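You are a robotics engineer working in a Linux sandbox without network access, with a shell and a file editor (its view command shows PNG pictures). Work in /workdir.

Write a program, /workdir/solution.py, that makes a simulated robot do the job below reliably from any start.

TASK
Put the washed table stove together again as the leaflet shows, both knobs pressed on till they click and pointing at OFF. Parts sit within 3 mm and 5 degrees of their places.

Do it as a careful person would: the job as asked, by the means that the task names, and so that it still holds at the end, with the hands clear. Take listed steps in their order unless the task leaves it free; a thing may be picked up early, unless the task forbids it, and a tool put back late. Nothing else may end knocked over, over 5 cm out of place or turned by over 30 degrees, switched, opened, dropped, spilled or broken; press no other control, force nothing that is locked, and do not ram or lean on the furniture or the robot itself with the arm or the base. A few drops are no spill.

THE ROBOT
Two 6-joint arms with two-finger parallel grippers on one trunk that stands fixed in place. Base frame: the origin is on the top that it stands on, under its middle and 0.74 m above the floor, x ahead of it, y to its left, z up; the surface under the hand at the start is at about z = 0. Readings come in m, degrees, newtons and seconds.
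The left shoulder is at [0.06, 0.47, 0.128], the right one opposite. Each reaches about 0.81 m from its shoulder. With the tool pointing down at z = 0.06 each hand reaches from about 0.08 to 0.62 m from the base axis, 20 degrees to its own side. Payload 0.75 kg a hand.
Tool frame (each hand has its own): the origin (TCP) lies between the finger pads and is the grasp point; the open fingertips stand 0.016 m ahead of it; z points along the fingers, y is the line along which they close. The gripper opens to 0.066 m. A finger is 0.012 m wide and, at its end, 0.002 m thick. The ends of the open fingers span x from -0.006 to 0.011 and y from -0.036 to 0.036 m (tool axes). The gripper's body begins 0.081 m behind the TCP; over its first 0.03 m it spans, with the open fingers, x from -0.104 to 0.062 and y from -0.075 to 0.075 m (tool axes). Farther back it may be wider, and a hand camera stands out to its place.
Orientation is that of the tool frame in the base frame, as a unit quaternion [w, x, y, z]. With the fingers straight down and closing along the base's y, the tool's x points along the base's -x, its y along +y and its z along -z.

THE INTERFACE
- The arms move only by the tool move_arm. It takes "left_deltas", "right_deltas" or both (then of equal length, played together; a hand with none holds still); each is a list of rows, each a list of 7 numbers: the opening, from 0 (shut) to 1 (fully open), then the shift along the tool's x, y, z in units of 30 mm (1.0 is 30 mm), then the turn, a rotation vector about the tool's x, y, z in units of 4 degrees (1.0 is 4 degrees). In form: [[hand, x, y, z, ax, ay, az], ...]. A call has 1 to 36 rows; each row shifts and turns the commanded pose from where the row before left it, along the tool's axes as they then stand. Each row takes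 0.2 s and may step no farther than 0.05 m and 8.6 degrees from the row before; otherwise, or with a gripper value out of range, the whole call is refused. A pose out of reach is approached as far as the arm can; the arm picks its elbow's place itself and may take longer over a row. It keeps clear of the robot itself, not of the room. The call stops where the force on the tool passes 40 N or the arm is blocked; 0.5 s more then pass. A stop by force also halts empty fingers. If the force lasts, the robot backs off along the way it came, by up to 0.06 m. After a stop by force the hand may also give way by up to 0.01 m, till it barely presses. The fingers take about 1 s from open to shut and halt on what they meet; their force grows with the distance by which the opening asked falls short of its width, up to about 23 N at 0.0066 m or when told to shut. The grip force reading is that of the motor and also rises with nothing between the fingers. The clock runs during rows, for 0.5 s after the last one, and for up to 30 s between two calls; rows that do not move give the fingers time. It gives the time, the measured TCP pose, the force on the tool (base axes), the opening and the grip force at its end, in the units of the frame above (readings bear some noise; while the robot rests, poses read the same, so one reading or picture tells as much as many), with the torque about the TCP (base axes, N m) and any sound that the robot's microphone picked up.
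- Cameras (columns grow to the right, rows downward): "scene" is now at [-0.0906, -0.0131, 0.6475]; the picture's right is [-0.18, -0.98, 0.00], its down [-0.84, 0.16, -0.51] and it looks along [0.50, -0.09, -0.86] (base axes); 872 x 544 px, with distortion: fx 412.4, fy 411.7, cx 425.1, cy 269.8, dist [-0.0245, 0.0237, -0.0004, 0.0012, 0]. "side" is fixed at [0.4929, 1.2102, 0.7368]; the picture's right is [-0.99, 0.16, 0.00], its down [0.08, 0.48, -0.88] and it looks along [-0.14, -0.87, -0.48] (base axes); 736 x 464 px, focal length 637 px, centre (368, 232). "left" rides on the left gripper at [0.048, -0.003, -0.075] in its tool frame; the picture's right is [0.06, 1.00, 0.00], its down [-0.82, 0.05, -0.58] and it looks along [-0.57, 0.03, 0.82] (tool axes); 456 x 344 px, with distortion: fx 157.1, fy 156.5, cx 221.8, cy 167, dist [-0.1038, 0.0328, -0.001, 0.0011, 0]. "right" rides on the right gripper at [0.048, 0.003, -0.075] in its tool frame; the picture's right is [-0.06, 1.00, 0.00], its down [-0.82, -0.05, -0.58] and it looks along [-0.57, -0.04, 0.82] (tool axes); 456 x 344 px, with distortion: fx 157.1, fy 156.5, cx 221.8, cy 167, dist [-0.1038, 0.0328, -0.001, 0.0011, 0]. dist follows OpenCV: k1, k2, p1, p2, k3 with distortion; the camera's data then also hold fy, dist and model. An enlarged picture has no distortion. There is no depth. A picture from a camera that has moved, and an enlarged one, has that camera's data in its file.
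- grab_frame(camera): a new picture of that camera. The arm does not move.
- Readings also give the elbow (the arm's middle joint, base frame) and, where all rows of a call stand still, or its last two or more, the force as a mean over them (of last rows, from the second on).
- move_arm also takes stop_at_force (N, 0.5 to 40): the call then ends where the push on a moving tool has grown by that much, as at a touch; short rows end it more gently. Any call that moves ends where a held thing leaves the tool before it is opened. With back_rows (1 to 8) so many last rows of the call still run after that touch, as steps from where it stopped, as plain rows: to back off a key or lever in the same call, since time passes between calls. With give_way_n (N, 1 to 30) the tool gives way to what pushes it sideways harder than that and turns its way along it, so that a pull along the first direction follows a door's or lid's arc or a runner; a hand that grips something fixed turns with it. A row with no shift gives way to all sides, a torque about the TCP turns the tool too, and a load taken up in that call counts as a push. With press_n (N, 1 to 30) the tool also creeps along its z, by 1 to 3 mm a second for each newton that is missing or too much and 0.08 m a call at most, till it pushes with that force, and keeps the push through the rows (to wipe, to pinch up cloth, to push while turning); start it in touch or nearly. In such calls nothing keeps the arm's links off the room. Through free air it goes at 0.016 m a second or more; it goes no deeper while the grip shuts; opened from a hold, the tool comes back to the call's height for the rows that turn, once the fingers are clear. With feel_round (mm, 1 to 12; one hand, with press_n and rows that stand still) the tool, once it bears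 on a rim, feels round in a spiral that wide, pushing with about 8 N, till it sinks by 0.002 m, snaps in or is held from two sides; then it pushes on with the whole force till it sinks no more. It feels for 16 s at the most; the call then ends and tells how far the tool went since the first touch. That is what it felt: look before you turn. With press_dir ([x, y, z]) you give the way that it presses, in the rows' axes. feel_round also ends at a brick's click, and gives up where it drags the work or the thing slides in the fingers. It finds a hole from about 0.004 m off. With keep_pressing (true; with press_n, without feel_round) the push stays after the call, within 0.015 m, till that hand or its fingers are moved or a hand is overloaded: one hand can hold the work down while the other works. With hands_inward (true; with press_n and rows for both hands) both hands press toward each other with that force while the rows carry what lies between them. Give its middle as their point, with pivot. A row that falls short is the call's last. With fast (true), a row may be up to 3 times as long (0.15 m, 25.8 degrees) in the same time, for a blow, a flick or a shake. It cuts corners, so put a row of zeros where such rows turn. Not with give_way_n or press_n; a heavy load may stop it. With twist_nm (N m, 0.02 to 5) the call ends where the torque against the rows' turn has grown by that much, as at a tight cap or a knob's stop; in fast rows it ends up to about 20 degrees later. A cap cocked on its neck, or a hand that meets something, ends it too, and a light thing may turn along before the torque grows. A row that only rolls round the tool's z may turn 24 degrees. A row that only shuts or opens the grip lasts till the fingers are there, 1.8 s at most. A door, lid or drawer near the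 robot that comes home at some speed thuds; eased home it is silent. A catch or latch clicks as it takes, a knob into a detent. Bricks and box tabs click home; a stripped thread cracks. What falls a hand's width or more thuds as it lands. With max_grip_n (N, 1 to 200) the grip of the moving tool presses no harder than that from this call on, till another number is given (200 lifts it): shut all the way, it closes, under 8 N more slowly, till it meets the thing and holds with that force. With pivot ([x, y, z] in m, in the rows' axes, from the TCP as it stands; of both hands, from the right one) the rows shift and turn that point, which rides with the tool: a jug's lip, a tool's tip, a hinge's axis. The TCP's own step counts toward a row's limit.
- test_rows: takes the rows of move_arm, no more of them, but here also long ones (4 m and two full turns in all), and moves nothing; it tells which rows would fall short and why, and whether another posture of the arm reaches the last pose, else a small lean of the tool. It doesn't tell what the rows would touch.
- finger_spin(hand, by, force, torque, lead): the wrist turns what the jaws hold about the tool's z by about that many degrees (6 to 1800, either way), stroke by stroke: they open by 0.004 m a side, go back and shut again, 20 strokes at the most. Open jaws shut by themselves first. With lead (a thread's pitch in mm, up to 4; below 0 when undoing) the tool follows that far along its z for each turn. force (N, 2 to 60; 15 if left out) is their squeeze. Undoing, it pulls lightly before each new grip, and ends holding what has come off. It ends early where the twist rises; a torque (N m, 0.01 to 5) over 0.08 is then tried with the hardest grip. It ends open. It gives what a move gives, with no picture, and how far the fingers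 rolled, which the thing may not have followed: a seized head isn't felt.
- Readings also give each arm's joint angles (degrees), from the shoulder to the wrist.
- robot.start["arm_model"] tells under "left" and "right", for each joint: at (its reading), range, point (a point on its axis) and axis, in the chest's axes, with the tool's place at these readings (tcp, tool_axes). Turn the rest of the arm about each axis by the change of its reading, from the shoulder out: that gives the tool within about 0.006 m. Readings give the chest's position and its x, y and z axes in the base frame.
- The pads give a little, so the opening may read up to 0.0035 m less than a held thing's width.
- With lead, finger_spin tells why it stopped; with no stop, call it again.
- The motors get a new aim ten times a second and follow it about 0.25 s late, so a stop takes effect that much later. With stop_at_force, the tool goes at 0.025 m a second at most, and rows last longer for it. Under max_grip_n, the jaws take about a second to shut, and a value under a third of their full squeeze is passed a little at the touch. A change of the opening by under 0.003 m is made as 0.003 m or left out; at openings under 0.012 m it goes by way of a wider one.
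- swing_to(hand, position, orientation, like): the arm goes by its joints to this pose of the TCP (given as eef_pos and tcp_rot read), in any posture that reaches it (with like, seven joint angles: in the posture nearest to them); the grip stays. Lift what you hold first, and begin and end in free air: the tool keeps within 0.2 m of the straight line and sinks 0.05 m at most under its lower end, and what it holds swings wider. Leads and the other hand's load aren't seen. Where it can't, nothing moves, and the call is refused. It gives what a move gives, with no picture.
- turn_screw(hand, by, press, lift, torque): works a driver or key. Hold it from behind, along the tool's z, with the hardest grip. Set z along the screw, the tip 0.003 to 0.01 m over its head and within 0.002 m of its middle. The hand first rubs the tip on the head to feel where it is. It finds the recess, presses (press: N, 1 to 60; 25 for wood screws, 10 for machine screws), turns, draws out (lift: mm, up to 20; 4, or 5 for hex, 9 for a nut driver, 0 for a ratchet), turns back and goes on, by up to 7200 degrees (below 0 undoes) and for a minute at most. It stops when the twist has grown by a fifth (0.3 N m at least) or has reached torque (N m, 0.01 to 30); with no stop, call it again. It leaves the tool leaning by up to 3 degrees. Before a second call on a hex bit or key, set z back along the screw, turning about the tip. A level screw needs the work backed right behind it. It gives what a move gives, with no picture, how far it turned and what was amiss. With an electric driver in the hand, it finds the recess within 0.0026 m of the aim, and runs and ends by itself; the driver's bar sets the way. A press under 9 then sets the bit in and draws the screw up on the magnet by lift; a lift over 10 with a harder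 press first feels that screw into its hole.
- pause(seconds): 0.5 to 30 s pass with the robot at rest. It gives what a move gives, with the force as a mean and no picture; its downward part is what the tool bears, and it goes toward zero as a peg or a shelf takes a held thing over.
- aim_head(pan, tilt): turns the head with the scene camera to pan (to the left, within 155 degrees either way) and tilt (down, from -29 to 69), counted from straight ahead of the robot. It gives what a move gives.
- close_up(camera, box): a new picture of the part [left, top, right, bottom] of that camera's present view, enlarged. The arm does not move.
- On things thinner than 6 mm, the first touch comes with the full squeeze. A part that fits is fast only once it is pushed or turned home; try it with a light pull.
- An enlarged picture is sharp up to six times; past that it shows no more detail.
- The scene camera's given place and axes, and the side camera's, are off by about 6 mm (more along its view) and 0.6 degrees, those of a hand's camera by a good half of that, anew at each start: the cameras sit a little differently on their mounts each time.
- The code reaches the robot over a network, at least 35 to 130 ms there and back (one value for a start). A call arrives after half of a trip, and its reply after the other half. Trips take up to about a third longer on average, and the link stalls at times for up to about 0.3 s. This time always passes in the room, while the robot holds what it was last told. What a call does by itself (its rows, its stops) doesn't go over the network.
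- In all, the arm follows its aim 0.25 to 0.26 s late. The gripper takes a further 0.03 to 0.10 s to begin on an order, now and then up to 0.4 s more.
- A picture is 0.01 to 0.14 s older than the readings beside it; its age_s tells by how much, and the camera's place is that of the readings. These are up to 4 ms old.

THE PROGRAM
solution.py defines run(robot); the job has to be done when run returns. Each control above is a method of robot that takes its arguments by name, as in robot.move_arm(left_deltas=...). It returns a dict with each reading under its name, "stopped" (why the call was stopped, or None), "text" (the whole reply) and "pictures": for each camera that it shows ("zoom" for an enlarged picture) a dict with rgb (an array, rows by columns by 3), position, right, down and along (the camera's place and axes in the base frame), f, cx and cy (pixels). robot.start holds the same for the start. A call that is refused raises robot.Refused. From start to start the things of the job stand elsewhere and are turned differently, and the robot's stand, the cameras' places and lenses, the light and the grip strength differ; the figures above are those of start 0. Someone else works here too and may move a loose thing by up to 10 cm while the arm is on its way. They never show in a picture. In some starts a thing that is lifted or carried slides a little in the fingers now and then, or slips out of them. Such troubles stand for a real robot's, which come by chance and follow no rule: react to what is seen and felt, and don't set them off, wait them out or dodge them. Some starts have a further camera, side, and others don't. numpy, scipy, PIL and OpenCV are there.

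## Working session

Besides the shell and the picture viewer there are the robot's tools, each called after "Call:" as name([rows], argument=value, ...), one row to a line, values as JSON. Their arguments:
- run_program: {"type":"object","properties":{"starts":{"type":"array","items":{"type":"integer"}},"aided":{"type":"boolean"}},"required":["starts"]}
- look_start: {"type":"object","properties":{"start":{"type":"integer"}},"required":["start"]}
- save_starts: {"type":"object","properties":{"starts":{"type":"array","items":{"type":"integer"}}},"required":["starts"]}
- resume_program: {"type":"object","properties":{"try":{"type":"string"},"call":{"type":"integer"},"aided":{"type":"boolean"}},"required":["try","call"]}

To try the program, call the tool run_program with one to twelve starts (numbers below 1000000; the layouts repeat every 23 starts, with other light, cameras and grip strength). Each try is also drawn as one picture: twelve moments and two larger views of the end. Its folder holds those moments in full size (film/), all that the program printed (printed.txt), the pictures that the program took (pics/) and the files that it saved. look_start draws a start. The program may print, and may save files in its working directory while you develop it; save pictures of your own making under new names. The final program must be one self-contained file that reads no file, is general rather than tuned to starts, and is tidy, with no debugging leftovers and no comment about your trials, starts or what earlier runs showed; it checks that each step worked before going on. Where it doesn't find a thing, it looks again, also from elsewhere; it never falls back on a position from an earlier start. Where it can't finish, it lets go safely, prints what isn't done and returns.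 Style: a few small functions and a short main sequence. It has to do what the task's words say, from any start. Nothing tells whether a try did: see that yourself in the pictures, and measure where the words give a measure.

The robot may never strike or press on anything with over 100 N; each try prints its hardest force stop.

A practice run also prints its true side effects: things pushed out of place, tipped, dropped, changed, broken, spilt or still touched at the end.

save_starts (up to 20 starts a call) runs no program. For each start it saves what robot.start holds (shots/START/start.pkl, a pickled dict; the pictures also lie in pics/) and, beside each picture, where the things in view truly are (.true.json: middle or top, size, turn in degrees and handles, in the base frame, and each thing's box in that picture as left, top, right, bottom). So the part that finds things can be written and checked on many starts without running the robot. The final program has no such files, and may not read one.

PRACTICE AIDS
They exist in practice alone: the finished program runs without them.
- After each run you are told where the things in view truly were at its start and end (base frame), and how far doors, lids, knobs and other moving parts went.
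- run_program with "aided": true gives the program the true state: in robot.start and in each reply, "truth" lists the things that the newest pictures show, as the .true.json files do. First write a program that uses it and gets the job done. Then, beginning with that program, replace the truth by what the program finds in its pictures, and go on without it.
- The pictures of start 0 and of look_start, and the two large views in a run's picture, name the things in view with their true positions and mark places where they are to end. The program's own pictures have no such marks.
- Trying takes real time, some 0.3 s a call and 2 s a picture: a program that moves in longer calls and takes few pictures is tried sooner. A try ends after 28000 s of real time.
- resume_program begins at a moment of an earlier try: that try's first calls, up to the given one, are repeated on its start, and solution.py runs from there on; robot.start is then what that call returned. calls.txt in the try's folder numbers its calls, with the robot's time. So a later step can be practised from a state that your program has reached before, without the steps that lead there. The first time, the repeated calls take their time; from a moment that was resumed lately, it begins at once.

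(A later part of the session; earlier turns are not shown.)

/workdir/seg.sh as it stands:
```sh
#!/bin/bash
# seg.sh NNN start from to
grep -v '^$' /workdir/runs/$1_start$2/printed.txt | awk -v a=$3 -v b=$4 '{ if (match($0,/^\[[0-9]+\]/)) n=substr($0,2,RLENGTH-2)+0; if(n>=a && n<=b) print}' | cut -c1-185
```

```bash
cd /workdir && grep -v '^$' runs/016_start40/printed.txt | grep -B6 -A12 "Looking" | cut -c1-170; grep -h "fit stove" runs/016_start*/printed.txt | awk '{gsub(/[\[\]]/,"",$1); if($1>125) print $4}' | sort | head -12 | tr '\n' ' '; ./seg.sh 016 41 568 596;  ./seg.sh 016 33 486 510
```

```text
[331]   approach pan stand 0.83*/0.84 [ 0.1  0.7  0.2  0.0 -0.4 -0.0] at [ 386  266    0] err [ 0.5  0.3 -0.6] tilt 0.4/0 yaw -0.2 
[333]   approach pan stand 0.91*/0.94 [-0.5  0.2  0.2  0.0 -0.0 -0.0] at [ 386  266    0] err [ 0.2 -0.3 -0.4] tilt 0.5/0 yaw -0.2 
[336]     move 1 [-0.4 -1.0  0.4] F [-1.9  0.4  1.9] w 27.0
[339]   hold pan stand 0.81*/0.81/0.80 [ 0.5 -0.6  0.5 -0.5 -0.3 -0.3] at [ 385  266   21] err [-0.4 -0.1 -0.8] tilt 1.3/1 yaw 0.1 
[342]   hold pan stand 0.81*/0.64/0.76 [-0.1 -0.1 -0.5  0.3  0.2 -0.1] at [ 331   48  111] err [ 1.0 -0.2  0.4] tilt 0.9/1 yaw 0.2 
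[344]   fit stove 0.29 33 [-0.8  2.2 -1.0  0.0 -0.3 -0.4] at [290 -46  -1] -90.2
Looking again: the stove is not where it was.
[349]     move 3 [-0.6  0.8 -0.3] F [ 1.0 -1.6  1.2] w 6.5
[350]     move 2 [-1.1  0.9 -0.6] F [-2.8  1.9  0.3] w 6.5
[351]     move 2 [-1.5  0.9 -0.1] F [ 0.0  0.9  1.5] w 6.5
[352]     move 2 [-1.2  1.0  1.0] F [-3.3  1.5  6.4] w 6.5
[364]   fit stove 0.74 956 [-0.1 -0.4  0.3 -0.0 -0.1  0.0] at [288 -47   0] -89.8
[396]   see pan stand 0.80 605 at [ 360  302    0] err [ 1.2 -0.4 -0.9] tilt 0.1/0 yaw -0.0
[398]   see stove knob 0.91 119 at [ 499  397    0] err [ 1.1  0.0 -0.1] tilt 0.0/0 yaw 0.4
[400]   see stove knob 0.93 138 at [ 532 -332    0] err [ 0.2  0.1 -0.4] tilt 0.1/0 yaw 0.5
[402]   see stove knob 0.24 37 at [  6 -30   0] err [-525.7  302.3    0.0] tilt 0.1/0 yaw -81.1
[404]   see stove knob 0.23 31 at [ 188  521    0] err [-309.9  124.0    0.0] tilt 0.0/0 yaw 43.2
[406]   see knob bezel 0.91 108 at [103 205  -1] err [ 1.2  0.3 -0.2] tilt 0.2/0
[408]   see knob bezel 0.80 93 at [ 324 -520    0] err [ 0.6 -0.2  0.1] tilt 0.3/0
0.29 0.57 0.58 0.61 0.62 0.62 0.63 0.63 0.63 0.67 0.67 0.68 [569]   fit stove 0.63 186 [-0.1  0.9  0.6  0.0 -0.2  0.0] at [371 -92   1] -88.2
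[571]   hold stove knob 0.81*/0.81/0.50 [ 0.0  0.0 -0.1  0.0  0.0 -0.1] at [ 289 -187   92] err [ 0.8 -1.0  0.8] tilt 0.1/0 yaw -0.1 
[573]     move 2 [ 0.3  0.1  0.3] F [ 0.9  0.7  4.3] w 33.9
[574]     move 2 [ 0.6  0.1  2.1] F [  1.4   0.2  13.7] w 33.9
[575]     move 3 [ 0.6  0.4  5.5] F [-2.6 -4.8 16.2] w 33.9
[575]   blocked stove knob [ 0.6  0.4  9.6]
[577]     move 2 [ 0.7  0.6  1.1] F [ 1.8  1.6  4.5] w 33.9
[578]     move 3 [ 1.2  1.2  2.6] F [  3.7   1.7  11.4] w 33.9
[579]     move 4 [ 1.4  1.7  6.4] F [  2.8   0.3  17.2] w 33.9
[579]   blocked stove knob [  1.4   1.7  10.5]
[581]     move 2 [-1.4  1.4 -0.8] F [-1.4 -1.3  4.5] w 33.9
[582]     move 2 [-0.6  2.0  2.7] F [-0.2 -0.2 12.9] w 33.9
[583]     move 4 [-0.4  2.1  6.3] F [  1.0   0.9  17.6] w 33.9
[583]   blocked stove knob [-0.4  2.1 10.4]
[585]     move 2 [-0.2  0.7  0.8] F [-3.9 -5.1  1.5] w 33.9
[586]     move 3 [-0.1  0.5  0.6] F [ 1.5  0.7  4.9] w 33.9
[587]     move 3 [-0.3  0.5 -0.1] F [ 2.1  2.9  4.8] w 33.9
[588]     move 2 [-0.0  0.6  1.2] F [ 1.0  1.4  5.6] w 33.9
[589]     move 1 [ 0.0  1.2  3.9] F [-0.7 -0.3 11.5] w 33.9
[590] !! ['heard: snap'] None
[590]     move 1 [-0.1  0.5  5.7] F [-1.9 -4.2 19.2] w 33.9
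[591]     move 1 [-0.2  0.5 -0.3] F [-6.0 -4.6 -5.0] w 33.9
[594]   rest stove knob 0.60*/0.60/0.54 [ 0.4 -0.2 -0.3 -0.0  0.1 -0.3] at [ 289 -188   70] err [ 1.2 -0.7  0.6] tilt 0.1/0 yaw -0.5 
The stove is put together.
[596] END real 1708 cpu 134
[487]   hold stove knob 0.78*/0.32/0.75 [-0.2 -0.1  0.6  0.1 -0.1 -0.2] at [ 280 -193   90] err [ 0.5  0.4  0.1] tilt 0.3/1 yaw -0.3 
[489]     move 2 [ 1.4 -0.7 -0.0] F [-1.2  0.0  4.4] w 33.9
[490]     move 2 [ 1.5 -0.5  3.2] F [  0.1   0.4  14.6] w 33.9
[491]     move 4 [ 1.6 -0.2  6.6] F [-1.1 -2.8 15.9] w 33.9
[491]   blocked stove knob [ 1.6 -0.2 10.7]
[493]     move 3 [ 0.8 -0.6 -0.6] F [ 1.7  1.9  8.3] w 33.9
[494]     move 2 [ 0.9 -0.5  3.0] F [ 0.4 -0.8 14.1] w 33.9
[495]     move 4 [ 0.9 -0.4  6.6] F [-0.5 -0.7 18.1] w 33.9
[495]   blocked stove knob [ 0.9 -0.4 10.8]
[497]     move 2 [-0.4  0.1  1.5] F [ 6.4  7.4  0.3] w 33.9
[498]     move 3 [-0.4 -0.1  2.4] F [-5.7 -8.4  7.3] w 33.9
[499]     move 4 [-0.2 -0.1  5.9] F [-0.5 -3.2 12.7] w 33.9
[499]   blocked stove knob [-0.2 -0.1 10.0]
[501]     move 4 [-0.6  0.4 -0.0] F [-0.5  0.2  4.0] w 33.9
[502]     move 2 [ 0.0  1.2  0.1] F [-0.6 -0.1  4.5] w 33.9
[503]     move 2 [-0.0  1.0  1.1] F [ 2.7  6.2  1.4] w 33.9
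[504]     move 3 [-0.3  1.0  3.0] F [ 3.4  5.2  3.5] w 33.9
[505]     move 1 [-0.5  0.9  3.6] F [-1.0 -0.2 13.9] w 33.9
[506] !! ['heard: snap'] None
[506]     move 1 [-0.8  0.6  5.5] F [-6.8 -7.3 21.3] w 33.9
[507]     move 1 [-0.7  0.5 -0.4] F [-7.3 -9.9 -1.0] w 33.9
[510]   rest stove knob 0.70*/0.70/0.69 [ 0.8 -0.5 -0.5 -0.1 -0.1  0.5] at [ 279 -194   69] err [ 1.0  0.1 -0.0] tilt 0.1/0 yaw -0.2 
The stove is put together.
```

```bash
cd /workdir && wc -l src/* && cat src/10_geometry.py src/20_shapes.py src/25_things.py
```

```text
   96 src/10_geometry.py
  121 src/20_shapes.py
  116 src/25_things.py
  151 src/30_view.py
  181 src/40_arm.py
  141 src/50_bench.py
   80 src/60_plan.py
  176 src/70_skills.py
  139 src/80_survey.py
   65 src/90_main.py
 1266 total
"""Put the washed table stove together in the order of its leaflet.

The head camera finds the stove and the parts by their outlines. Each hand learns its true pose
from the stove's sockets, then measures every part before the grasp, in the fingers and on its seat.
Lengths are in metres, angles in degrees; poses are 4 x 4 matrices.
"""
import contextlib
import functools
import itertools
from dataclasses import dataclass

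import cv2
import numpy as np
from numpy.linalg import inv, norm
from scipy.ndimage import binary_opening, label
from scipy.optimize import least_squares
from scipy.spatial import ConvexHull, KDTree
from scipy.spatial.transform import Rotation

MM = 0.001
UP = np.array([0.0, 0.0, 1.0])


class Trouble(Exception):
    """A step did not work out; it may be tried again."""


# ---------------------------------------------------------------- poses

def shift(x=0.0, y=0.0, z=0.0):
    pose = np.eye(4)
    pose[:3, 3] = x, y, z
    return pose


def turn(axis, angle):
    i, j = {"x": (1, 2), "y": (2, 0), "z": (0, 1)}[axis]
    c, s = np.cos(np.radians(angle)), np.sin(np.radians(angle))
    pose = np.eye(4)
    pose[i, i], pose[i, j], pose[j, i], pose[j, j] = c, -s, s, c
    return pose


def twist(vector):
    """The pose(s) of six numbers: a shift in millimetres and a rotation vector in degrees."""
    vector = np.asarray(vector, float)
    pose = np.zeros(vector.shape[:-1] + (4, 4))
    pose[..., :3, :3] = Rotation.from_rotvec(vector[..., 3:], degrees=True).as_matrix()
    pose[..., :3, 3], pose[..., 3, 3] = vector[..., :3] * MM, 1
    return pose


def untwist(pose):
    angles = Rotation.from_matrix(pose[..., :3, :3]).as_rotvec(degrees=True)
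    return np.concatenate([pose[..., :3, 3] / MM, angles], -1)


def carry(pose, points):
    return points @ np.swapaxes(pose[..., :3, :3], -1, -2) + pose[..., None, :3, 3]


def unit(vectors):
    return vectors / (norm(vectors, axis=-1, keepdims=True) + 1e-12)


def heading(pose):
    return np.degrees(np.arctan2(pose[1, 0], pose[0, 0]))


def tilt(pose):
    return np.degrees(np.arccos(np.clip(pose[2, 2], -1, 1)))


def level(pose, z):
    return shift(pose[0, 3], pose[1, 3], z) @ turn("z", heading(pose))


def wrap(angle, period=360):
    return (angle + period / 2) % period - period / 2


def gap(a, b):
    """How far apart two poses are on the table's plan, in millimetres."""
    return norm((a - b)[:2, 3]) / MM


def surround(pose, radius, height):
    """Points round an upright cylinder that stands at the pose."""
    angles = np.linspace(0, 2 * np.pi, 12, endpoint=False)
    return carry(pose, np.array([(radius * np.cos(a), radius * np.sin(a), z) for a in angles for z in (0, height)]))


def grid(*axes):
    return np.stack(np.meshgrid(*axes, indexing="ij"), -1).reshape(-1, len(axes))


# ---------------------------------------------------------------- shapes

DARK, ANY, BRIGHT = 1, 0, -1


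def edge_rows(points, along, face_a, face_b, radius, tone):
    """Samples of an edge between two faces that is rounded by radius, one row each."""
    vectors = np.broadcast_arrays(points, along, face_a, face_b)
    return np.column_stack([*vectors, np.tile([radius, tone], (len(points), 1))])


def straight_edges(centre, half, radius, tone, axes):
    rows, eye = [], np.eye(3)
    for k, a, b in itertools.product(axes, (-1, 1), (-1, 1)):
        count = int(np.ceil(2 * half[k] / min(3 * MM, half.max() / 5)))
        steps = (np.arange(count) + 0.5) / max(count, 1) * 2 - 1
        face_a, face_b = a * eye[k - 1], b * eye[k - 2]
        points = centre + (face_a + face_b) * (half - radius) + np.outer(steps, eye[k] * half)
        rows.append(edge_rows(points, eye[k], face_a, face_b, radius, tone))
    return np.vstack(rows)


def block(centre, size, tone=ANY, radius=0.0):
    """A box with rounded edges (in millimetres): its edges and its distance function."""
    centre, half, radius = np.multiply(centre, MM), np.multiply(size, MM / 2), radius * MM

    def distance(points):
        out = np.abs(points - centre) - half + radius
        return norm(np.maximum(out, 0), axis=-1) + np.minimum(out.max(-1), 0) - radius

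    return straight_edges(centre, half, radius, tone, [k for k in range(3) if size[k] > 2]), distance


def hull(corners, tone=ANY):
    """The convex body with these corners (in millimetres)."""
    solid, rows = ConvexHull(np.multiply(corners, MM)), []
    normals, limits = solid.equations[:, :3], solid.equations[:, 3]
    for (face, corner), other in np.ndenumerate(solid.neighbors):
        if face < other and normals[face] @ normals[other] < 0.999:
            a, b = solid.points[np.delete(solid.simplices[face], corner)]
            points = np.linspace(a, b, int(norm(b - a) / (2 * MM)) + 3)[1:-1]
            rows.append(edge_rows(points, unit(b - a), normals[face], normals[other], 0, tone))
    return np.vstack(rows), lambda points: (points @ normals.T + limits).max(-1)


def lathe(section, at=(0, 0, 0), tone=ANY, radius=0.0):
    """A turned body with a convex section of (r, z) corners, anticlockwise, in millimetres."""
    section, at, radius = np.multiply(section, MM), np.multiply(at, MM), radius * MM
    sides = np.roll(section, -1, 0) - section
    normals = unit(sides[:, ::-1] * [1, -1])
    rows = []
    for corner, side, a, b in zip(section, sides, np.roll(normals, 1, 0), normals):
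        if corner[0] > 0:
            core = corner - radius * (a + b) / (1 + a @ b)
            angles = np.linspace(0, 2 * np.pi, int(20 + corner[0] / MM * 1.2), endpoint=False)
            out = np.column_stack([np.cos(angles), np.sin(angles), 0 * angles])
            rows.append(edge_rows(at + out * core[0] + UP * core[1], np.cross(UP, out),
                                  out * a[0] + UP * a[1], out * b[0] + UP * b[1], radius, tone))
        if b[0] > 0.999 and side[1] > 5 * MM:
            half = np.array([corner[0], corner[0], side[1] / 2 - radius])
            rows.append(straight_edges(at + UP * (corner[1] + side[1] / 2), half, corner[0], tone, [2]))
    walls = (section[:, 0] > 0) | (sides[:, 0] != 0)
    normals, limits = normals[walls], (normals * section).sum(1)[walls]

    def distance(points):
        local = points - at
        flat = np.stack([np.hypot(local[..., 0], local[..., 1]), local[..., 2]], -1)
        return (flat @ normals.T - limits).max(-1) + 0.3 * radius

    return np.vstack(rows), distance


def tube(inner, outer, low, high, at=(0, 0, 0), tone=ANY, radius=0.0):
    return lathe([(inner, low), (outer, low), (outer, high), (inner, high)], at, tone, radius)


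class Shape:
    """A rigid thing made of pieces; its origin is the middle of its foot."""

    def __init__(self, *pieces):
        self.edges = np.vstack([edges for edges, _ in pieces])
        self.solids = [distance for _, distance in pieces]
        self.reach = (norm(self.edges[:, :2], axis=1) + self.edges[:, 12]).max()
        self.low = (self.edges[:, :3] - self.edges[:, 12:13]).min(0)
        self.high = (self.edges[:, :3] + self.edges[:, 12:13]).max(0)

    def distance(self, points, far):
        """How far the points are from it; far stands for any greater distance."""
        near = ((points > self.low - far) & (points < self.high + far)).all(-1)
        distances = np.full(near.shape, far)
        if near.any():
            distances[near] = np.min([solid(points[near]) for solid in self.solids], axis=0)
        return np.minimum(distances, far)

    def placed(self, pose):
        """The shape as a piece of a larger one that is only looked at, standing in it at that pose."""
        edges = self.edges.copy()
        edges[:, :12] = (edges[:, :12].reshape(-1, 4, 3) @ pose[:3, :3].T).reshape(-1, 12)
        edges[:, :3] += pose[:3, 3]
        return edges, lambda points: self.distance(carry(inv(pose), points), 3 * MM)

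    def hides(self, points, eye, margin=-0.25 * MM):
        """Which of the points it hides from the eye."""
        steps = np.r_[0.7, 1.5:12:1.5, 12:min(norm(eye - points, axis=1).max(initial=0) / MM, 300):2.5] * MM
        rays = points[:, None] + steps[:, None] * unit(eye - points)[:, None]
        return (self.distance(rays, 2 * MM)[:, 3 * (margin > 0):] < margin).any(1)

    def outline(self, eye):
        """The edges seen from the eye: points, directions along and out of them, and tones."""
        core, along, a, b, radius, tone = np.split(self.edges, [3, 6, 9, 12, 13], axis=1)
        sight = eye - core
        front_a, front_b = (a * sight).sum(1) > 0, (b * sight).sum(1) > 0
        out = unit(np.cross(along, sight))
        out *= np.where((out * (a + b)).sum(1, keepdims=True) > 0, 1, -1)
        crease = front_a & front_b & (radius[:, 0] == 0) & (tone[:, 0] == ANY)
        seen = np.flatnonzero((front_a != front_b) | crease)
        points = core + out * radius
        seen = seen[~self.hides(points[seen], eye)]
        return points[seen], along[seen], out[seen], tone[seen, 0]


TOP = 60
BURNERS = [(-93, 43, TOP), (93, 43, TOP)]
SPINDLES = [(-93, -85, TOP), (93, -85, TOP)]
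LEGS = list(itertools.product((-66, 66), repeat=2))
FINGER = [[(16, -1.85, 8.15, 0.2, 2.3), (-34, -19.5, 18.5, 5.2, 22.4)],
          [(-30, -17, 17, 5, 21), (-45, -23, 24, 6.5, 30), (-81, -34, 24, 10, 42)]]


@functools.cache
def fingers(width):
    """The two fingers in the tool's axes, from sections of (z, x from, x to, y from, y to)."""
    return Shape(*[hull([(x, side * (width / MM / 2 + y), z) for z, *spans in sections
                         for x in spans[:2] for y in spans[2:]], DARK)
                   for side in (-1, 1) for sections in FINGER])


def stove_shape():
    pieces = []
    for (x, y, z), stub, spindle in zip(BURNERS, (21, 15), SPINDLES):
        pieces += [tube(5, 8.8, 0, 4.5, (x + dx, y + dy, z), DARK) for dx, dy in LEGS]
        pieces += [tube(0, 24.8, 0, 4.8, (x, y, z), DARK, 1.5), tube(0, stub, 4.8, 18.1, (x, y, z), DARK, 2.5),
                   tube(0, stub - 4, 18.1, 18.2, (x, y, z), DARK),
                   tube(0, 10, 0, 9, spindle, DARK, 2), tube(0, 3, 9, 20.3, spindle, ANY, 1.5)]
    return Shape(*pieces)


def stand_shape():
    pieces = [tube(0, 3.8, 0, 16, (x, y, 0), DARK, 1) for x, y in LEGS]
    for axis, side in itertools.product((1, -1), repeat=2):
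        for out, z, size in ((66, 19.6, (6.8, 139, 7.6)), (66, 32, (6.8, 6.8, 18)), (46, 44.3, (47, 6.8, 6.8))):
            pieces.append(block((*(side * out, 0)[::axis], z), (*size[:2][::axis], size[2]), DARK, 1))
    return Shape(*pieces)


def crown_shape(r):
    return Shape(lathe([(0, 0), (r - 2.3, 0), (r, 17.6), (0, 17.6)]),
                 lathe([(0, 17.4), (r - 6.1, 17.7), (0, 17.8)], tone=DARK),
                 lathe([(0, 15), (r - 8, 21), (0, 22)], tone=BRIGHT))


def cap_shape(r):
    return Shape(lathe([(0, 0), (r, 0), (r, 7.6), (r / 2, 9.4), (0, 10)], tone=DARK, radius=1))


STOVE = stove_shape()
BODY = Shape(block((0, 5, 33.5), (380, 260, 52), BRIGHT, 8))
LEAFLET = Shape(hull([(x, y, z) for x in (-210, 210) for y, z in ((-96, 0), (96, 0), (55, 265))]))
DISH = Shape(tube(25.2, 48.8, 0, 3), lathe([(48.8, 3), (48.8, 0.01), (49.5, 0), (56, 14), (52.5, 14)]))
BEZEL = Shape(lathe([(10.5, 0), (23, 0), (22.5, 8.5), (10.5, 8.3)]))
KNOB = Shape(tube(0, 18.1, 0, 11, tone=DARK, radius=0.3), tube(0, 18.04, 11, 11.1),
             block((0, 0, 17.35), (11.3, 34.6, 20.7), DARK, 3), block((0, 8.05, 27.8), (3.24, 13.3, 0.3), BRIGHT))
POINTER = grid([0], np.arange(4, 13), [27.9]) * MM


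# ---------------------------------------------------------------- parts and their grasps

@dataclass(eq=False)
class Grasp:
    """The tool's pose in a part's axes, the part's width there, and how much the planner dislikes it."""
    tool: np.ndarray
    width: float
    opening: float
    cost: float


def pinches(tips, width, spare, yaws=(0,), leans=(0, 15, 28, 38, -15, -28), at=(0, 0), roll=0):
    """Grasps with the fingertips at that height (in millimetres), leaning about the closing line."""
    grasps = []
    for yaw, lean in itertools.product(yaws, leans):
        z = tips + 4 * np.cos(np.radians(lean)) + 5 * abs(np.sin(np.radians(lean)))
        tool = (shift(*np.multiply((*at, z), MM)) @ turn("z", yaw) @ turn("x", roll)
                @ turn("y", 180 - lean) @ shift(x=-3.2 * MM, z=-12 * MM))
        grasps.append(Grasp(tool, width * MM, min((width + spare) * MM, OPEN), (lean / 25) ** 2))
    return grasps


@dataclass(eq=False)
class Kind:
    """A sort of part. It looks alike after so many turns; it slides by lead onto its seats, down to height.

    A landmark, once seated, helps to tell where the stove is.
    """
    name: str
    shape: Shape
    turns: int
    grasps: list
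    spots: list
    height: float
    lead: float
    landmark: bool = False

    def seats(self):
        return [shift(x * MM, y * MM, (z + self.height) * MM) for x, y, z in self.spots]


OPEN, ROUND = 0.066, 24
RIM = [grasp for side in (1, -1) for grasp in pinches(4.5, 3, 11, leans=(0,), at=(0, 52 * side), roll=-22 * side)]
KINDS = [
    Kind("drip dish", DISH, ROUND, RIM, BURNERS, 0, 18),
    Kind("large burner crown", crown_shape(29), ROUND, pinches(9, 56, 20), BURNERS[:1], 10, 9),
    Kind("small burner crown", crown_shape(22), ROUND, pinches(9, 42, 20), BURNERS[1:], 10, 9),
    Kind("large flame cap", cap_shape(30), ROUND, pinches(2, 60, 20), BURNERS[:1], 27, 6),
    Kind("small flame cap", cap_shape(23), ROUND, pinches(2, 46, 20), BURNERS[1:], 27, 6),
    Kind("pan stand", stand_shape(), 4, pinches(36, 7, 20, (0, 180), (0, 15, 28), (29, 0)), BURNERS, 0, 5, True),
    Kind("knob bezel", BEZEL, ROUND, pinches(2, 46, 20), SPINDLES, 0, 21, True),
    Kind("stove knob", KNOB, 1, pinches(14, 11, 20, (90, 270)) + pinches(14, 34.5, 20, (0, 180)), SPINDLES, 9, 13, True),
]


@dataclass(eq=False)
class Part:
    kind: Kind
    pose: np.ndarray
    seat: int = None
```

```bash
cd /workdir && cat src/30_view.py src/40_arm.py
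```

```text
# ---------------------------------------------------------------- pictures

def camera_pose(picture):
    pose = shift(*picture["position"])
    axes = np.column_stack([picture["right"], picture["down"], picture["along"]])
    pose[:3, :3] = Rotation.from_matrix(axes).as_matrix()
    return pose


def zoom_box(lens, points):
    """The part of a camera's whole picture that holds the points (given in its own axes)."""
    height, width = lens["rgb"].shape[:2]
    flat = np.clip(points[:, :2] / np.maximum(points[:, 2:], 0.02), -1.6, 1.6)
    r2 = (flat ** 2).sum(1, keepdims=True)
    k1, k2 = lens.get("dist", (0, 0))[:2]
    pixels = flat * (1 + k1 * r2 + k2 * r2 ** 2) * lens["f"] + [lens["cx"], lens["cy"]]
    size = np.array([width, height]) * np.clip((np.ptp(pixels, axis=0) / [width, height]).max(), 0.18, 0.9)
    corner = np.clip((pixels.min(0) + pixels.max(0) - size) / 2, 0, [width, height] - size)
    return [int(v) for v in (*corner, *(corner + size))]


class View:
    """An enlarged (so undistorted) picture, its camera's pose, and the things that block it."""

    def __init__(self, picture, pose, screens=()):
        self.pose, self.screens = pose, list(screens)
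        self.focal, self.centre = picture["f"], np.array([picture["cx"], picture["cy"]])
        self.size = np.array(picture["rgb"].shape[1::-1])
        self.colour = cv2.GaussianBlur(picture["rgb"].astype(np.float32), (0, 0), 0.8)
        self.maps = {}

    def pixels(self, pose, points):
        local = carry(inv(self.pose) @ pose, points)
        return local[..., :2] / np.maximum(local[..., 2:], 0.01) * self.focal + self.centre

    def shows(self, pixels, margin=3):
        return ((pixels > margin) & (pixels < self.size - 1 - margin)).all(-1)

    def scale(self, pose):
        """Pixels to a millimetre at that place."""
        return self.focal * MM / norm(pose[:3, 3] - self.pose[:3, 3])

    @staticmethod
    def sample(image, pixels):
        return cv2.remap(image, pixels.astype(np.float32), None, cv2.INTER_LINEAR, borderMode=cv2.BORDER_REPLICATE)

    def normals(self, pose, points, along, out):
        """Pixels of edge points, and the unit vectors across the edges that point outward."""
        pixels = self.pixels(pose, points)
        across = unit(self.pixels(pose, points + along * 0.1 * MM) - pixels)[..., ::-1] * [1, -1]
        outward = self.pixels(pose, points + out * 0.1 * MM) - pixels
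        return pixels, across * np.sign((across * outward).sum(-1, keepdims=True))

    def outline(self, shape, pose):
        """The shape's edges that lie open to this view."""
        eye = self.pose[None, :3, 3]
        edges = shape.outline(carry(inv(pose), eye)[0])
        seen = self.shows(self.pixels(pose, edges[0]))
        for screen, place in self.screens:
            points = carry(inv(place) @ pose, edges[0][seen])
            seen[seen] = ~screen.hides(points, carry(inv(place), eye)[0], 1.2 * MM)
        return [column[seen] for column in edges]

    def edge_map(self, blur):
        """Edge directions with and without their sign, evened out in strength and spread by blur."""
        blur = 2 ** (round(2 * np.log2(max(blur, 1))) / 2)
        if blur not in self.maps:
            shade = cv2.GaussianBlur(np.log(self.colour + 30), (0, 0), 0.5 + blur / 5)
            gx, gy = (cv2.Sobel(shade, -1, *order) * (1 + blur / 5) / 8 for order in ((1, 0), (0, 1)))
            power = (gx * gx + gy * gy).mean(2) + 0.03 ** 2
            layers = [gx.mean(2) / np.sqrt(power), gy.mean(2) / np.sqrt(power),
                      (gx * gx - gy * gy).mean(2) / power, (2 * gx * gy).mean(2) / power]
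            self.maps[blur] = np.uint8(cv2.GaussianBlur(np.dstack(layers), (0, 0), blur) * 127 + 128.5)
        return self.maps[blur]

    def scores(self, edges, pose, guesses, blur, most=150):
        """How well the edges of a thing near pose match the picture at each guessed pose."""
        points, along, out, tone = (column[::len(edges[0]) // most + 1] for column in edges)
        nx, ny = self.normals(pose, points, along, out)[1].T
        plain = (tone == ANY) & (np.mean(tone == ANY) > 0.45)
        weights = np.column_stack([nx * tone, ny * tone, (nx * nx - ny * ny) * plain, 2 * nx * ny * plain])
        found = self.sample(self.edge_map(blur), self.pixels(guesses, points)) - np.float32(128)
        return np.einsum("hnk,nk->h", found, weights) / len(points)

    def nearest_edges(self, pixels, across, tone, window):
        """For each expected edge: how far across the picture shows it, and whether it does."""
        steps = np.arange(-window - 1.5, window + 1.6, 0.5)
        strip = self.sample(self.colour, pixels[:, None] + steps[:, None] * across[:, None])
        change = (strip[:, 4:] - strip[:, :-4]) / (strip.mean(1, keepdims=True) + 30)
        strength = np.where(tone[:, None] == ANY, norm(change, axis=2) / 3 ** 0.5, change.mean(2) * tone[:, None])
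        steps, before, at, after = steps[3:-3], strength[:, :-2], strength[:, 1:-1], strength[:, 2:]
        peaks = (at >= before) & (at > after) & (at > 0.04)
        peak = (peaks * np.sqrt(np.abs(at)) * np.exp(-0.5 * (steps / window) ** 2)).argmax(1)
        before, at, after, found = (v[np.arange(len(peak)), peak] for v in (before, at, after, peaks))
        return steps[peak] + 0.25 * (before - after) / np.minimum(before - 2 * at + after, -1e-6), found


@dataclass
class Match:
    pose: np.ndarray
    share: float
    count: int


def best(matches):
    return max(matches, key=lambda match: match.share)


def hunt(view, shape, pose, spread):
    """A coarse search round pose; spread is its doubt in the shape's own axes (see twist)."""
    edges = view.outline(shape, pose)
    if len(edges[0]) < 12:
        return pose
    random, kept, spread = np.random.default_rng(0), np.zeros((1, 6)), np.array(spread, float)
    doubt = max(*spread[:3], *np.radians(spread[3:]) * shape.reach / MM) * view.scale(pose)
    for stage, count in enumerate((1500, 500, 400, 300, 300)):
        trials = np.vstack([kept, kept[np.arange(count) % len(kept)]
                            + random.normal(size=(count, 6)) * spread * 0.55 ** stage])
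        scores = view.scores(edges, pose, pose @ twist(trials), min(doubt / 3, 6) * 0.7 ** stage)
        kept = trials[np.argsort(-scores)[:8]]
    return pose @ twist(kept[0])


def refine(view, shape, pose, spread, prior=None):
    """Lay the shape's outline onto the picture's edges, staying within spread of the prior pose."""
    prior, spread = pose if prior is None else prior, np.maximum(spread, 1e-3)
    vector, share, count = untwist(inv(prior) @ pose), 0.0, 0
    for step, window in enumerate((5, 4, 3, 2, 2, 2)):
        if step % 3 == 0:
            points, along, out, tone = view.outline(shape, pose)
        if len(points) < 12:
            break
        pixels, across = view.normals(pose, points, along, out)
        gaps, found = view.nearest_edges(pixels, across, tone, window)
        slopes = ((view.pixels(prior @ twist(vector + np.eye(6) * 0.01), points) - pixels) * across).sum(2).T / 0.01
        change = np.zeros(6)
        for _ in range(4):
            weights = found / (1 + ((gaps - slopes @ change) / (window / 4)) ** 2)
            change = np.linalg.solve(slopes.T * weights @ slopes + np.diag(spread ** -2),
                                     slopes.T @ (weights * gaps) - vector / spread ** 2)
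        vector = vector + change
        pose = prior @ twist(vector)
        count = int((found & (np.abs(gaps - slopes @ change) < 1)).sum())
        share = count / len(points)
    return Match(pose, share, count)


def fit(view, shape, pose, spread):
    return refine(view, shape, hunt(view, shape, pose, spread), spread, pose)


# ---------------------------------------------------------------- arms

UPPER_ARM, FOREARM, HAND = (0.06, 0.0, 0.3), 0.3, 0.1997
NECK, EYE = np.array([-0.16, 0.0, 0.717]), (0.0, -0.025, 0.096)
JOINT_LOW = np.array([-170, -95, 32, -100, 12, -170])
JOINT_HIGH = np.array([170, 66, 165, 100, 120, 170])


def balls(*axes, radius):
    centres = grid(*map(np.atleast_1d, axes))
    return np.column_stack([centres, np.full(len(centres), radius)]) * MM


UPPER_BALLS = balls(-60, 0, np.linspace(-240, 0, 9), radius=28)
FOREARM_BALLS = balls(0, 0, np.linspace(-300, 0, 10), radius=38)
HAND_BALLS = np.vstack([balls(np.linspace(-92, 50, 7), np.linspace(-63, 63, 6), [-93, -113], radius=16),
                        balls(-90, 0, -122, radius=38), balls(0, 0, [-140, -170, -200], radius=42)])


class Arm:
    """One arm: its kinematics as calibrated against the stove, its moves and its camera."""

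    def __init__(self, robot, side):
        self.robot, self.side = robot, side
        self.shoulder = np.array([0.06, 0.47 if side == "left" else -0.47, 0.128])
        self.lens = robot.start["pictures"][side]
        self.offsets, self.origin, self.sightings = np.zeros(6), np.eye(4), []
        self.bias, self.way, self.opening = np.zeros(6), np.zeros(6), OPEN
        self.load = self.hold = None
        self.read(robot.start)
        self.command = self.joints
        self.mount = inv(self.forward(self.joints)) @ camera_pose(self.lens)

    def links(self, q):
        """The frames of the elbow, the wrist and the tool."""
        elbow = shift(*self.shoulder) @ turn("z", q[0]) @ turn("y", q[1]) @ shift(*UPPER_ARM)
        wrist = elbow @ turn("y", q[2]) @ shift(z=FOREARM) @ turn("z", q[3])
        return elbow, wrist, wrist @ turn("y", q[4]) @ turn("z", q[5]) @ shift(z=HAND)

    def forward(self, q):
        return self.links(q)[2]

    def inverse(self, tool):
        wrist = tool[:3, 3] - HAND * tool[:3, 2] - self.shoulder
        upper, span = norm(UPPER_ARM), norm(wrist)
        bend = np.arccos(np.clip((span ** 2 - upper ** 2 - FOREARM ** 2) / (2 * upper * FOREARM), -1, 1))
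        lift = np.arctan2(FOREARM * np.sin(bend), upper + FOREARM * np.cos(bend))
        crank = np.arctan2(UPPER_ARM[0], UPPER_ARM[2])
        q = np.degrees([np.arctan2(wrist[1], wrist[0]),
                        np.arctan2(norm(wrist[:2]), wrist[2]) - lift - crank, bend + crank])
        m = (turn("z", q[0]) @ turn("y", q[1] + q[2])).T[:3, :3] @ tool[:3, :3]
        return np.r_[q, np.degrees([np.arctan2(m[1, 2], m[0, 2]), np.arccos(np.clip(m[2, 2], -1, 1)),
                                    np.arctan2(m[2, 1], -m[2, 0])])]

    def tool_at(self, q):
        return self.origin @ self.forward(q + self.offsets)

    def joints_for(self, tool):
        return self.inverse(inv(self.origin) @ tool) - self.offsets

    @property
    def tool(self):
        return self.tool_at(self.joints)

    def read(self, reply):
        tool = shift(*reply[self.side + "_eef_pos"])
        tool[:3, :3] = Rotation.from_quat(np.roll(reply[self.side + "_tcp_rot"], -1)).as_matrix()
        self.joints, self.width, self.reply = self.inverse(tool), reply[self.side + "_grip_width"], reply

    def rows(self, commands):
        poses = [self.forward(q) for q in (self.command, *commands)]
        steps = [untwist(inv(a) @ b) / [30, 30, 30, 4, 4, 4] for a, b in zip(poses, poses[1:])]
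        return [[self.opening / OPEN, *map(float, step)] for step in steps]

    def send(self, commands):
        for first in range(0, len(commands), 36):
            batch = commands[first:first + 36]
            self.read(self.robot.move_arm(**{self.side + "_deltas": self.rows(batch)}))
            self.command = batch[-1]
            behind = norm(self.forward(self.command)[:3, 3] - self.forward(self.joints)[:3, 3])
            if self.reply["stopped"] or behind > 0.06:
                self.command, self.way = self.joints, np.zeros(6)
                raise Trouble(f"the {self.side} arm was held up ({self.reply['stopped']})")

    def aim(self, q):
        """The command that brings the joints to q: it leads by their sag and, the way they go, their friction."""
        reach = norm(self.forward(q)[:2, 3] - self.shoulder[:2])
        sag = np.array([0, -2.1 * reach, -0.55, 0, 0.05, 0.05])
        return q + sag + self.bias + self.way * [0.11, 1.6 * reach, 0.38, 0.07, 0.18, 0.05]

    def follow(self, path, free=True):
        """Go along a path of joint angles; after a move through free air, learn what the aim lacked."""
        commands, last = [], self.joints
        for q in path:
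            before, self.way = self.way, np.where(np.abs(q - last) > 0.06, np.sign(q - last), self.way)
            if not commands and np.any(before != self.way):
                commands.append(self.aim(last))
            commands.append(self.aim(q))
            last = q
        self.send(commands + [commands[-1]] * 2)
        if free:
            self.bias = np.clip(self.bias + 0.5 * (last - self.joints), -2, 2)

    def sweep(self, start, end):
        """Joint angles evenly spaced from start to end."""
        poses = np.array([self.forward(q) for q in np.linspace(start, end, 5)])
        moves = untwist(inv(poses[:-1]) @ poses[1:])
        count = 4 * max(norm(moves[:, :3], axis=1).max() / 32, norm(moves[:, 3:], axis=1).max() / 6.5)
        return list(np.linspace(start, end, int(count) + 2)[1:])

    def line(self, start, goal, step=10):
        """Joint angles that take the tool straight from the start pose to the goal, step millimetres apart."""
        move = untwist(inv(start) @ goal)
        count = int(max(norm(move[:3]) / step, norm(move[3:]) / 4)) + 1
        return [self.joints_for(start @ twist(move * k / count)) for k in range(1, count + 1)]

    def glide(self, goal, step=10, free=True):
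        path = self.line(self.tool, goal, step)
        if np.any(path < JOINT_LOW - 8) or np.any(path > JOINT_HIGH + 6):
            raise Trouble(f"the {self.side} arm cannot go there")
        self.follow(path, free)

    def anchor(self):
        """Make the robot's command a known one again, in free air."""
        self.bias, self.way = np.zeros(6), np.zeros(6)
        self.command = self.aim(self.joints)
        tool = self.forward(self.command)
        quaternion = np.roll(Rotation.from_matrix(tool[:3, :3]).as_quat(), 1)
        self.read(self.robot.swing_to(hand=self.side, position=tool[:3, 3].tolist(), orientation=quaternion.tolist(),
                                      like=list(self.reply[self.side + "_joint angles"])))

    def grip(self, opening):
        self.opening = float(np.clip(opening, 0, OPEN))
        self.send([self.command] * 3)

    def look(self, points, screens=()):
        """An enlarged picture of the points from the hand's camera."""
        box = zoom_box(self.lens, carry(inv(self.tool @ self.mount), points))
        picture = self.robot.close_up(camera=self.side, box=box)["pictures"]["zoom"]
        return View(picture, self.tool @ self.mount, [(fingers(self.width), self.tool), *screens])

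    def find_fingers(self):
        """Learn how the camera sits on the hand from the outline of the open fingers."""
        view = self.look(carry(self.tool, grid([-0.02, 0.02], [-0.045, 0.045], [-0.02, 0.025])))
        view.screens = []
        match = fit(view, fingers(self.width), self.tool, (5, 4, 6, 0.4, 0.4, 0.4))
        if match.share < 0.4:
            raise Trouble(f"the {self.side} camera does not show its fingers")
        self.mount = inv(match.pose) @ view.pose

    def calibrate(self, camera):
        """Take in the camera's true pose and fit the joints' offsets and the place of the arm's base."""
        self.sightings.append((self.joints, camera @ inv(self.mount)))
        doubt = np.r_[1.5, 0.5, 0.7, 2.5, 1.5, 1.5, 4, 4, 1, 0.1, 0.1, 0.4]

        def misses(x):
            self.offsets, self.origin = x[:6], twist(x[6:])
            errors = untwist(np.array([inv(seen) @ self.tool_at(q) for q, seen in self.sightings]))
            return np.r_[(errors / [0.4, 0.4, 0.4, 0.15, 0.15, 0.15]).ravel(), x / doubt]

        misses(least_squares(misses, np.zeros(12), x_scale=doubt, loss="soft_l1", f_scale=2).x)


class Head:
    """The head's camera; its pose is corrected by what the stove has taught about its mount."""

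    def __init__(self, robot):
        self.robot, self.lens, self.mount = robot, robot.start["pictures"]["scene"], np.eye(4)

    def look(self, points, screens=(), aside=(0, 0)):
        """An enlarged picture of the points, with the head turned past them by aside (pan, tilt)."""
        x, y, z = points.mean(0) - NECK
        pan, dip = np.degrees([np.arctan2(y, x), np.arctan2(-z, np.hypot(x, y))]) + aside
        dip = min(dip, 68.5)
        self.robot.aim_head(pan=float(pan), tilt=float(dip))
        camera = shift(*NECK) @ turn("z", pan) @ turn("y", 90 + dip) @ turn("z", -90) @ shift(*EYE)
        box = zoom_box(self.lens, carry(inv(camera), points))
        picture = self.robot.close_up(camera="scene", box=box)["pictures"]["zoom"]
        return View(picture, camera_pose(picture) @ self.mount, screens)
```

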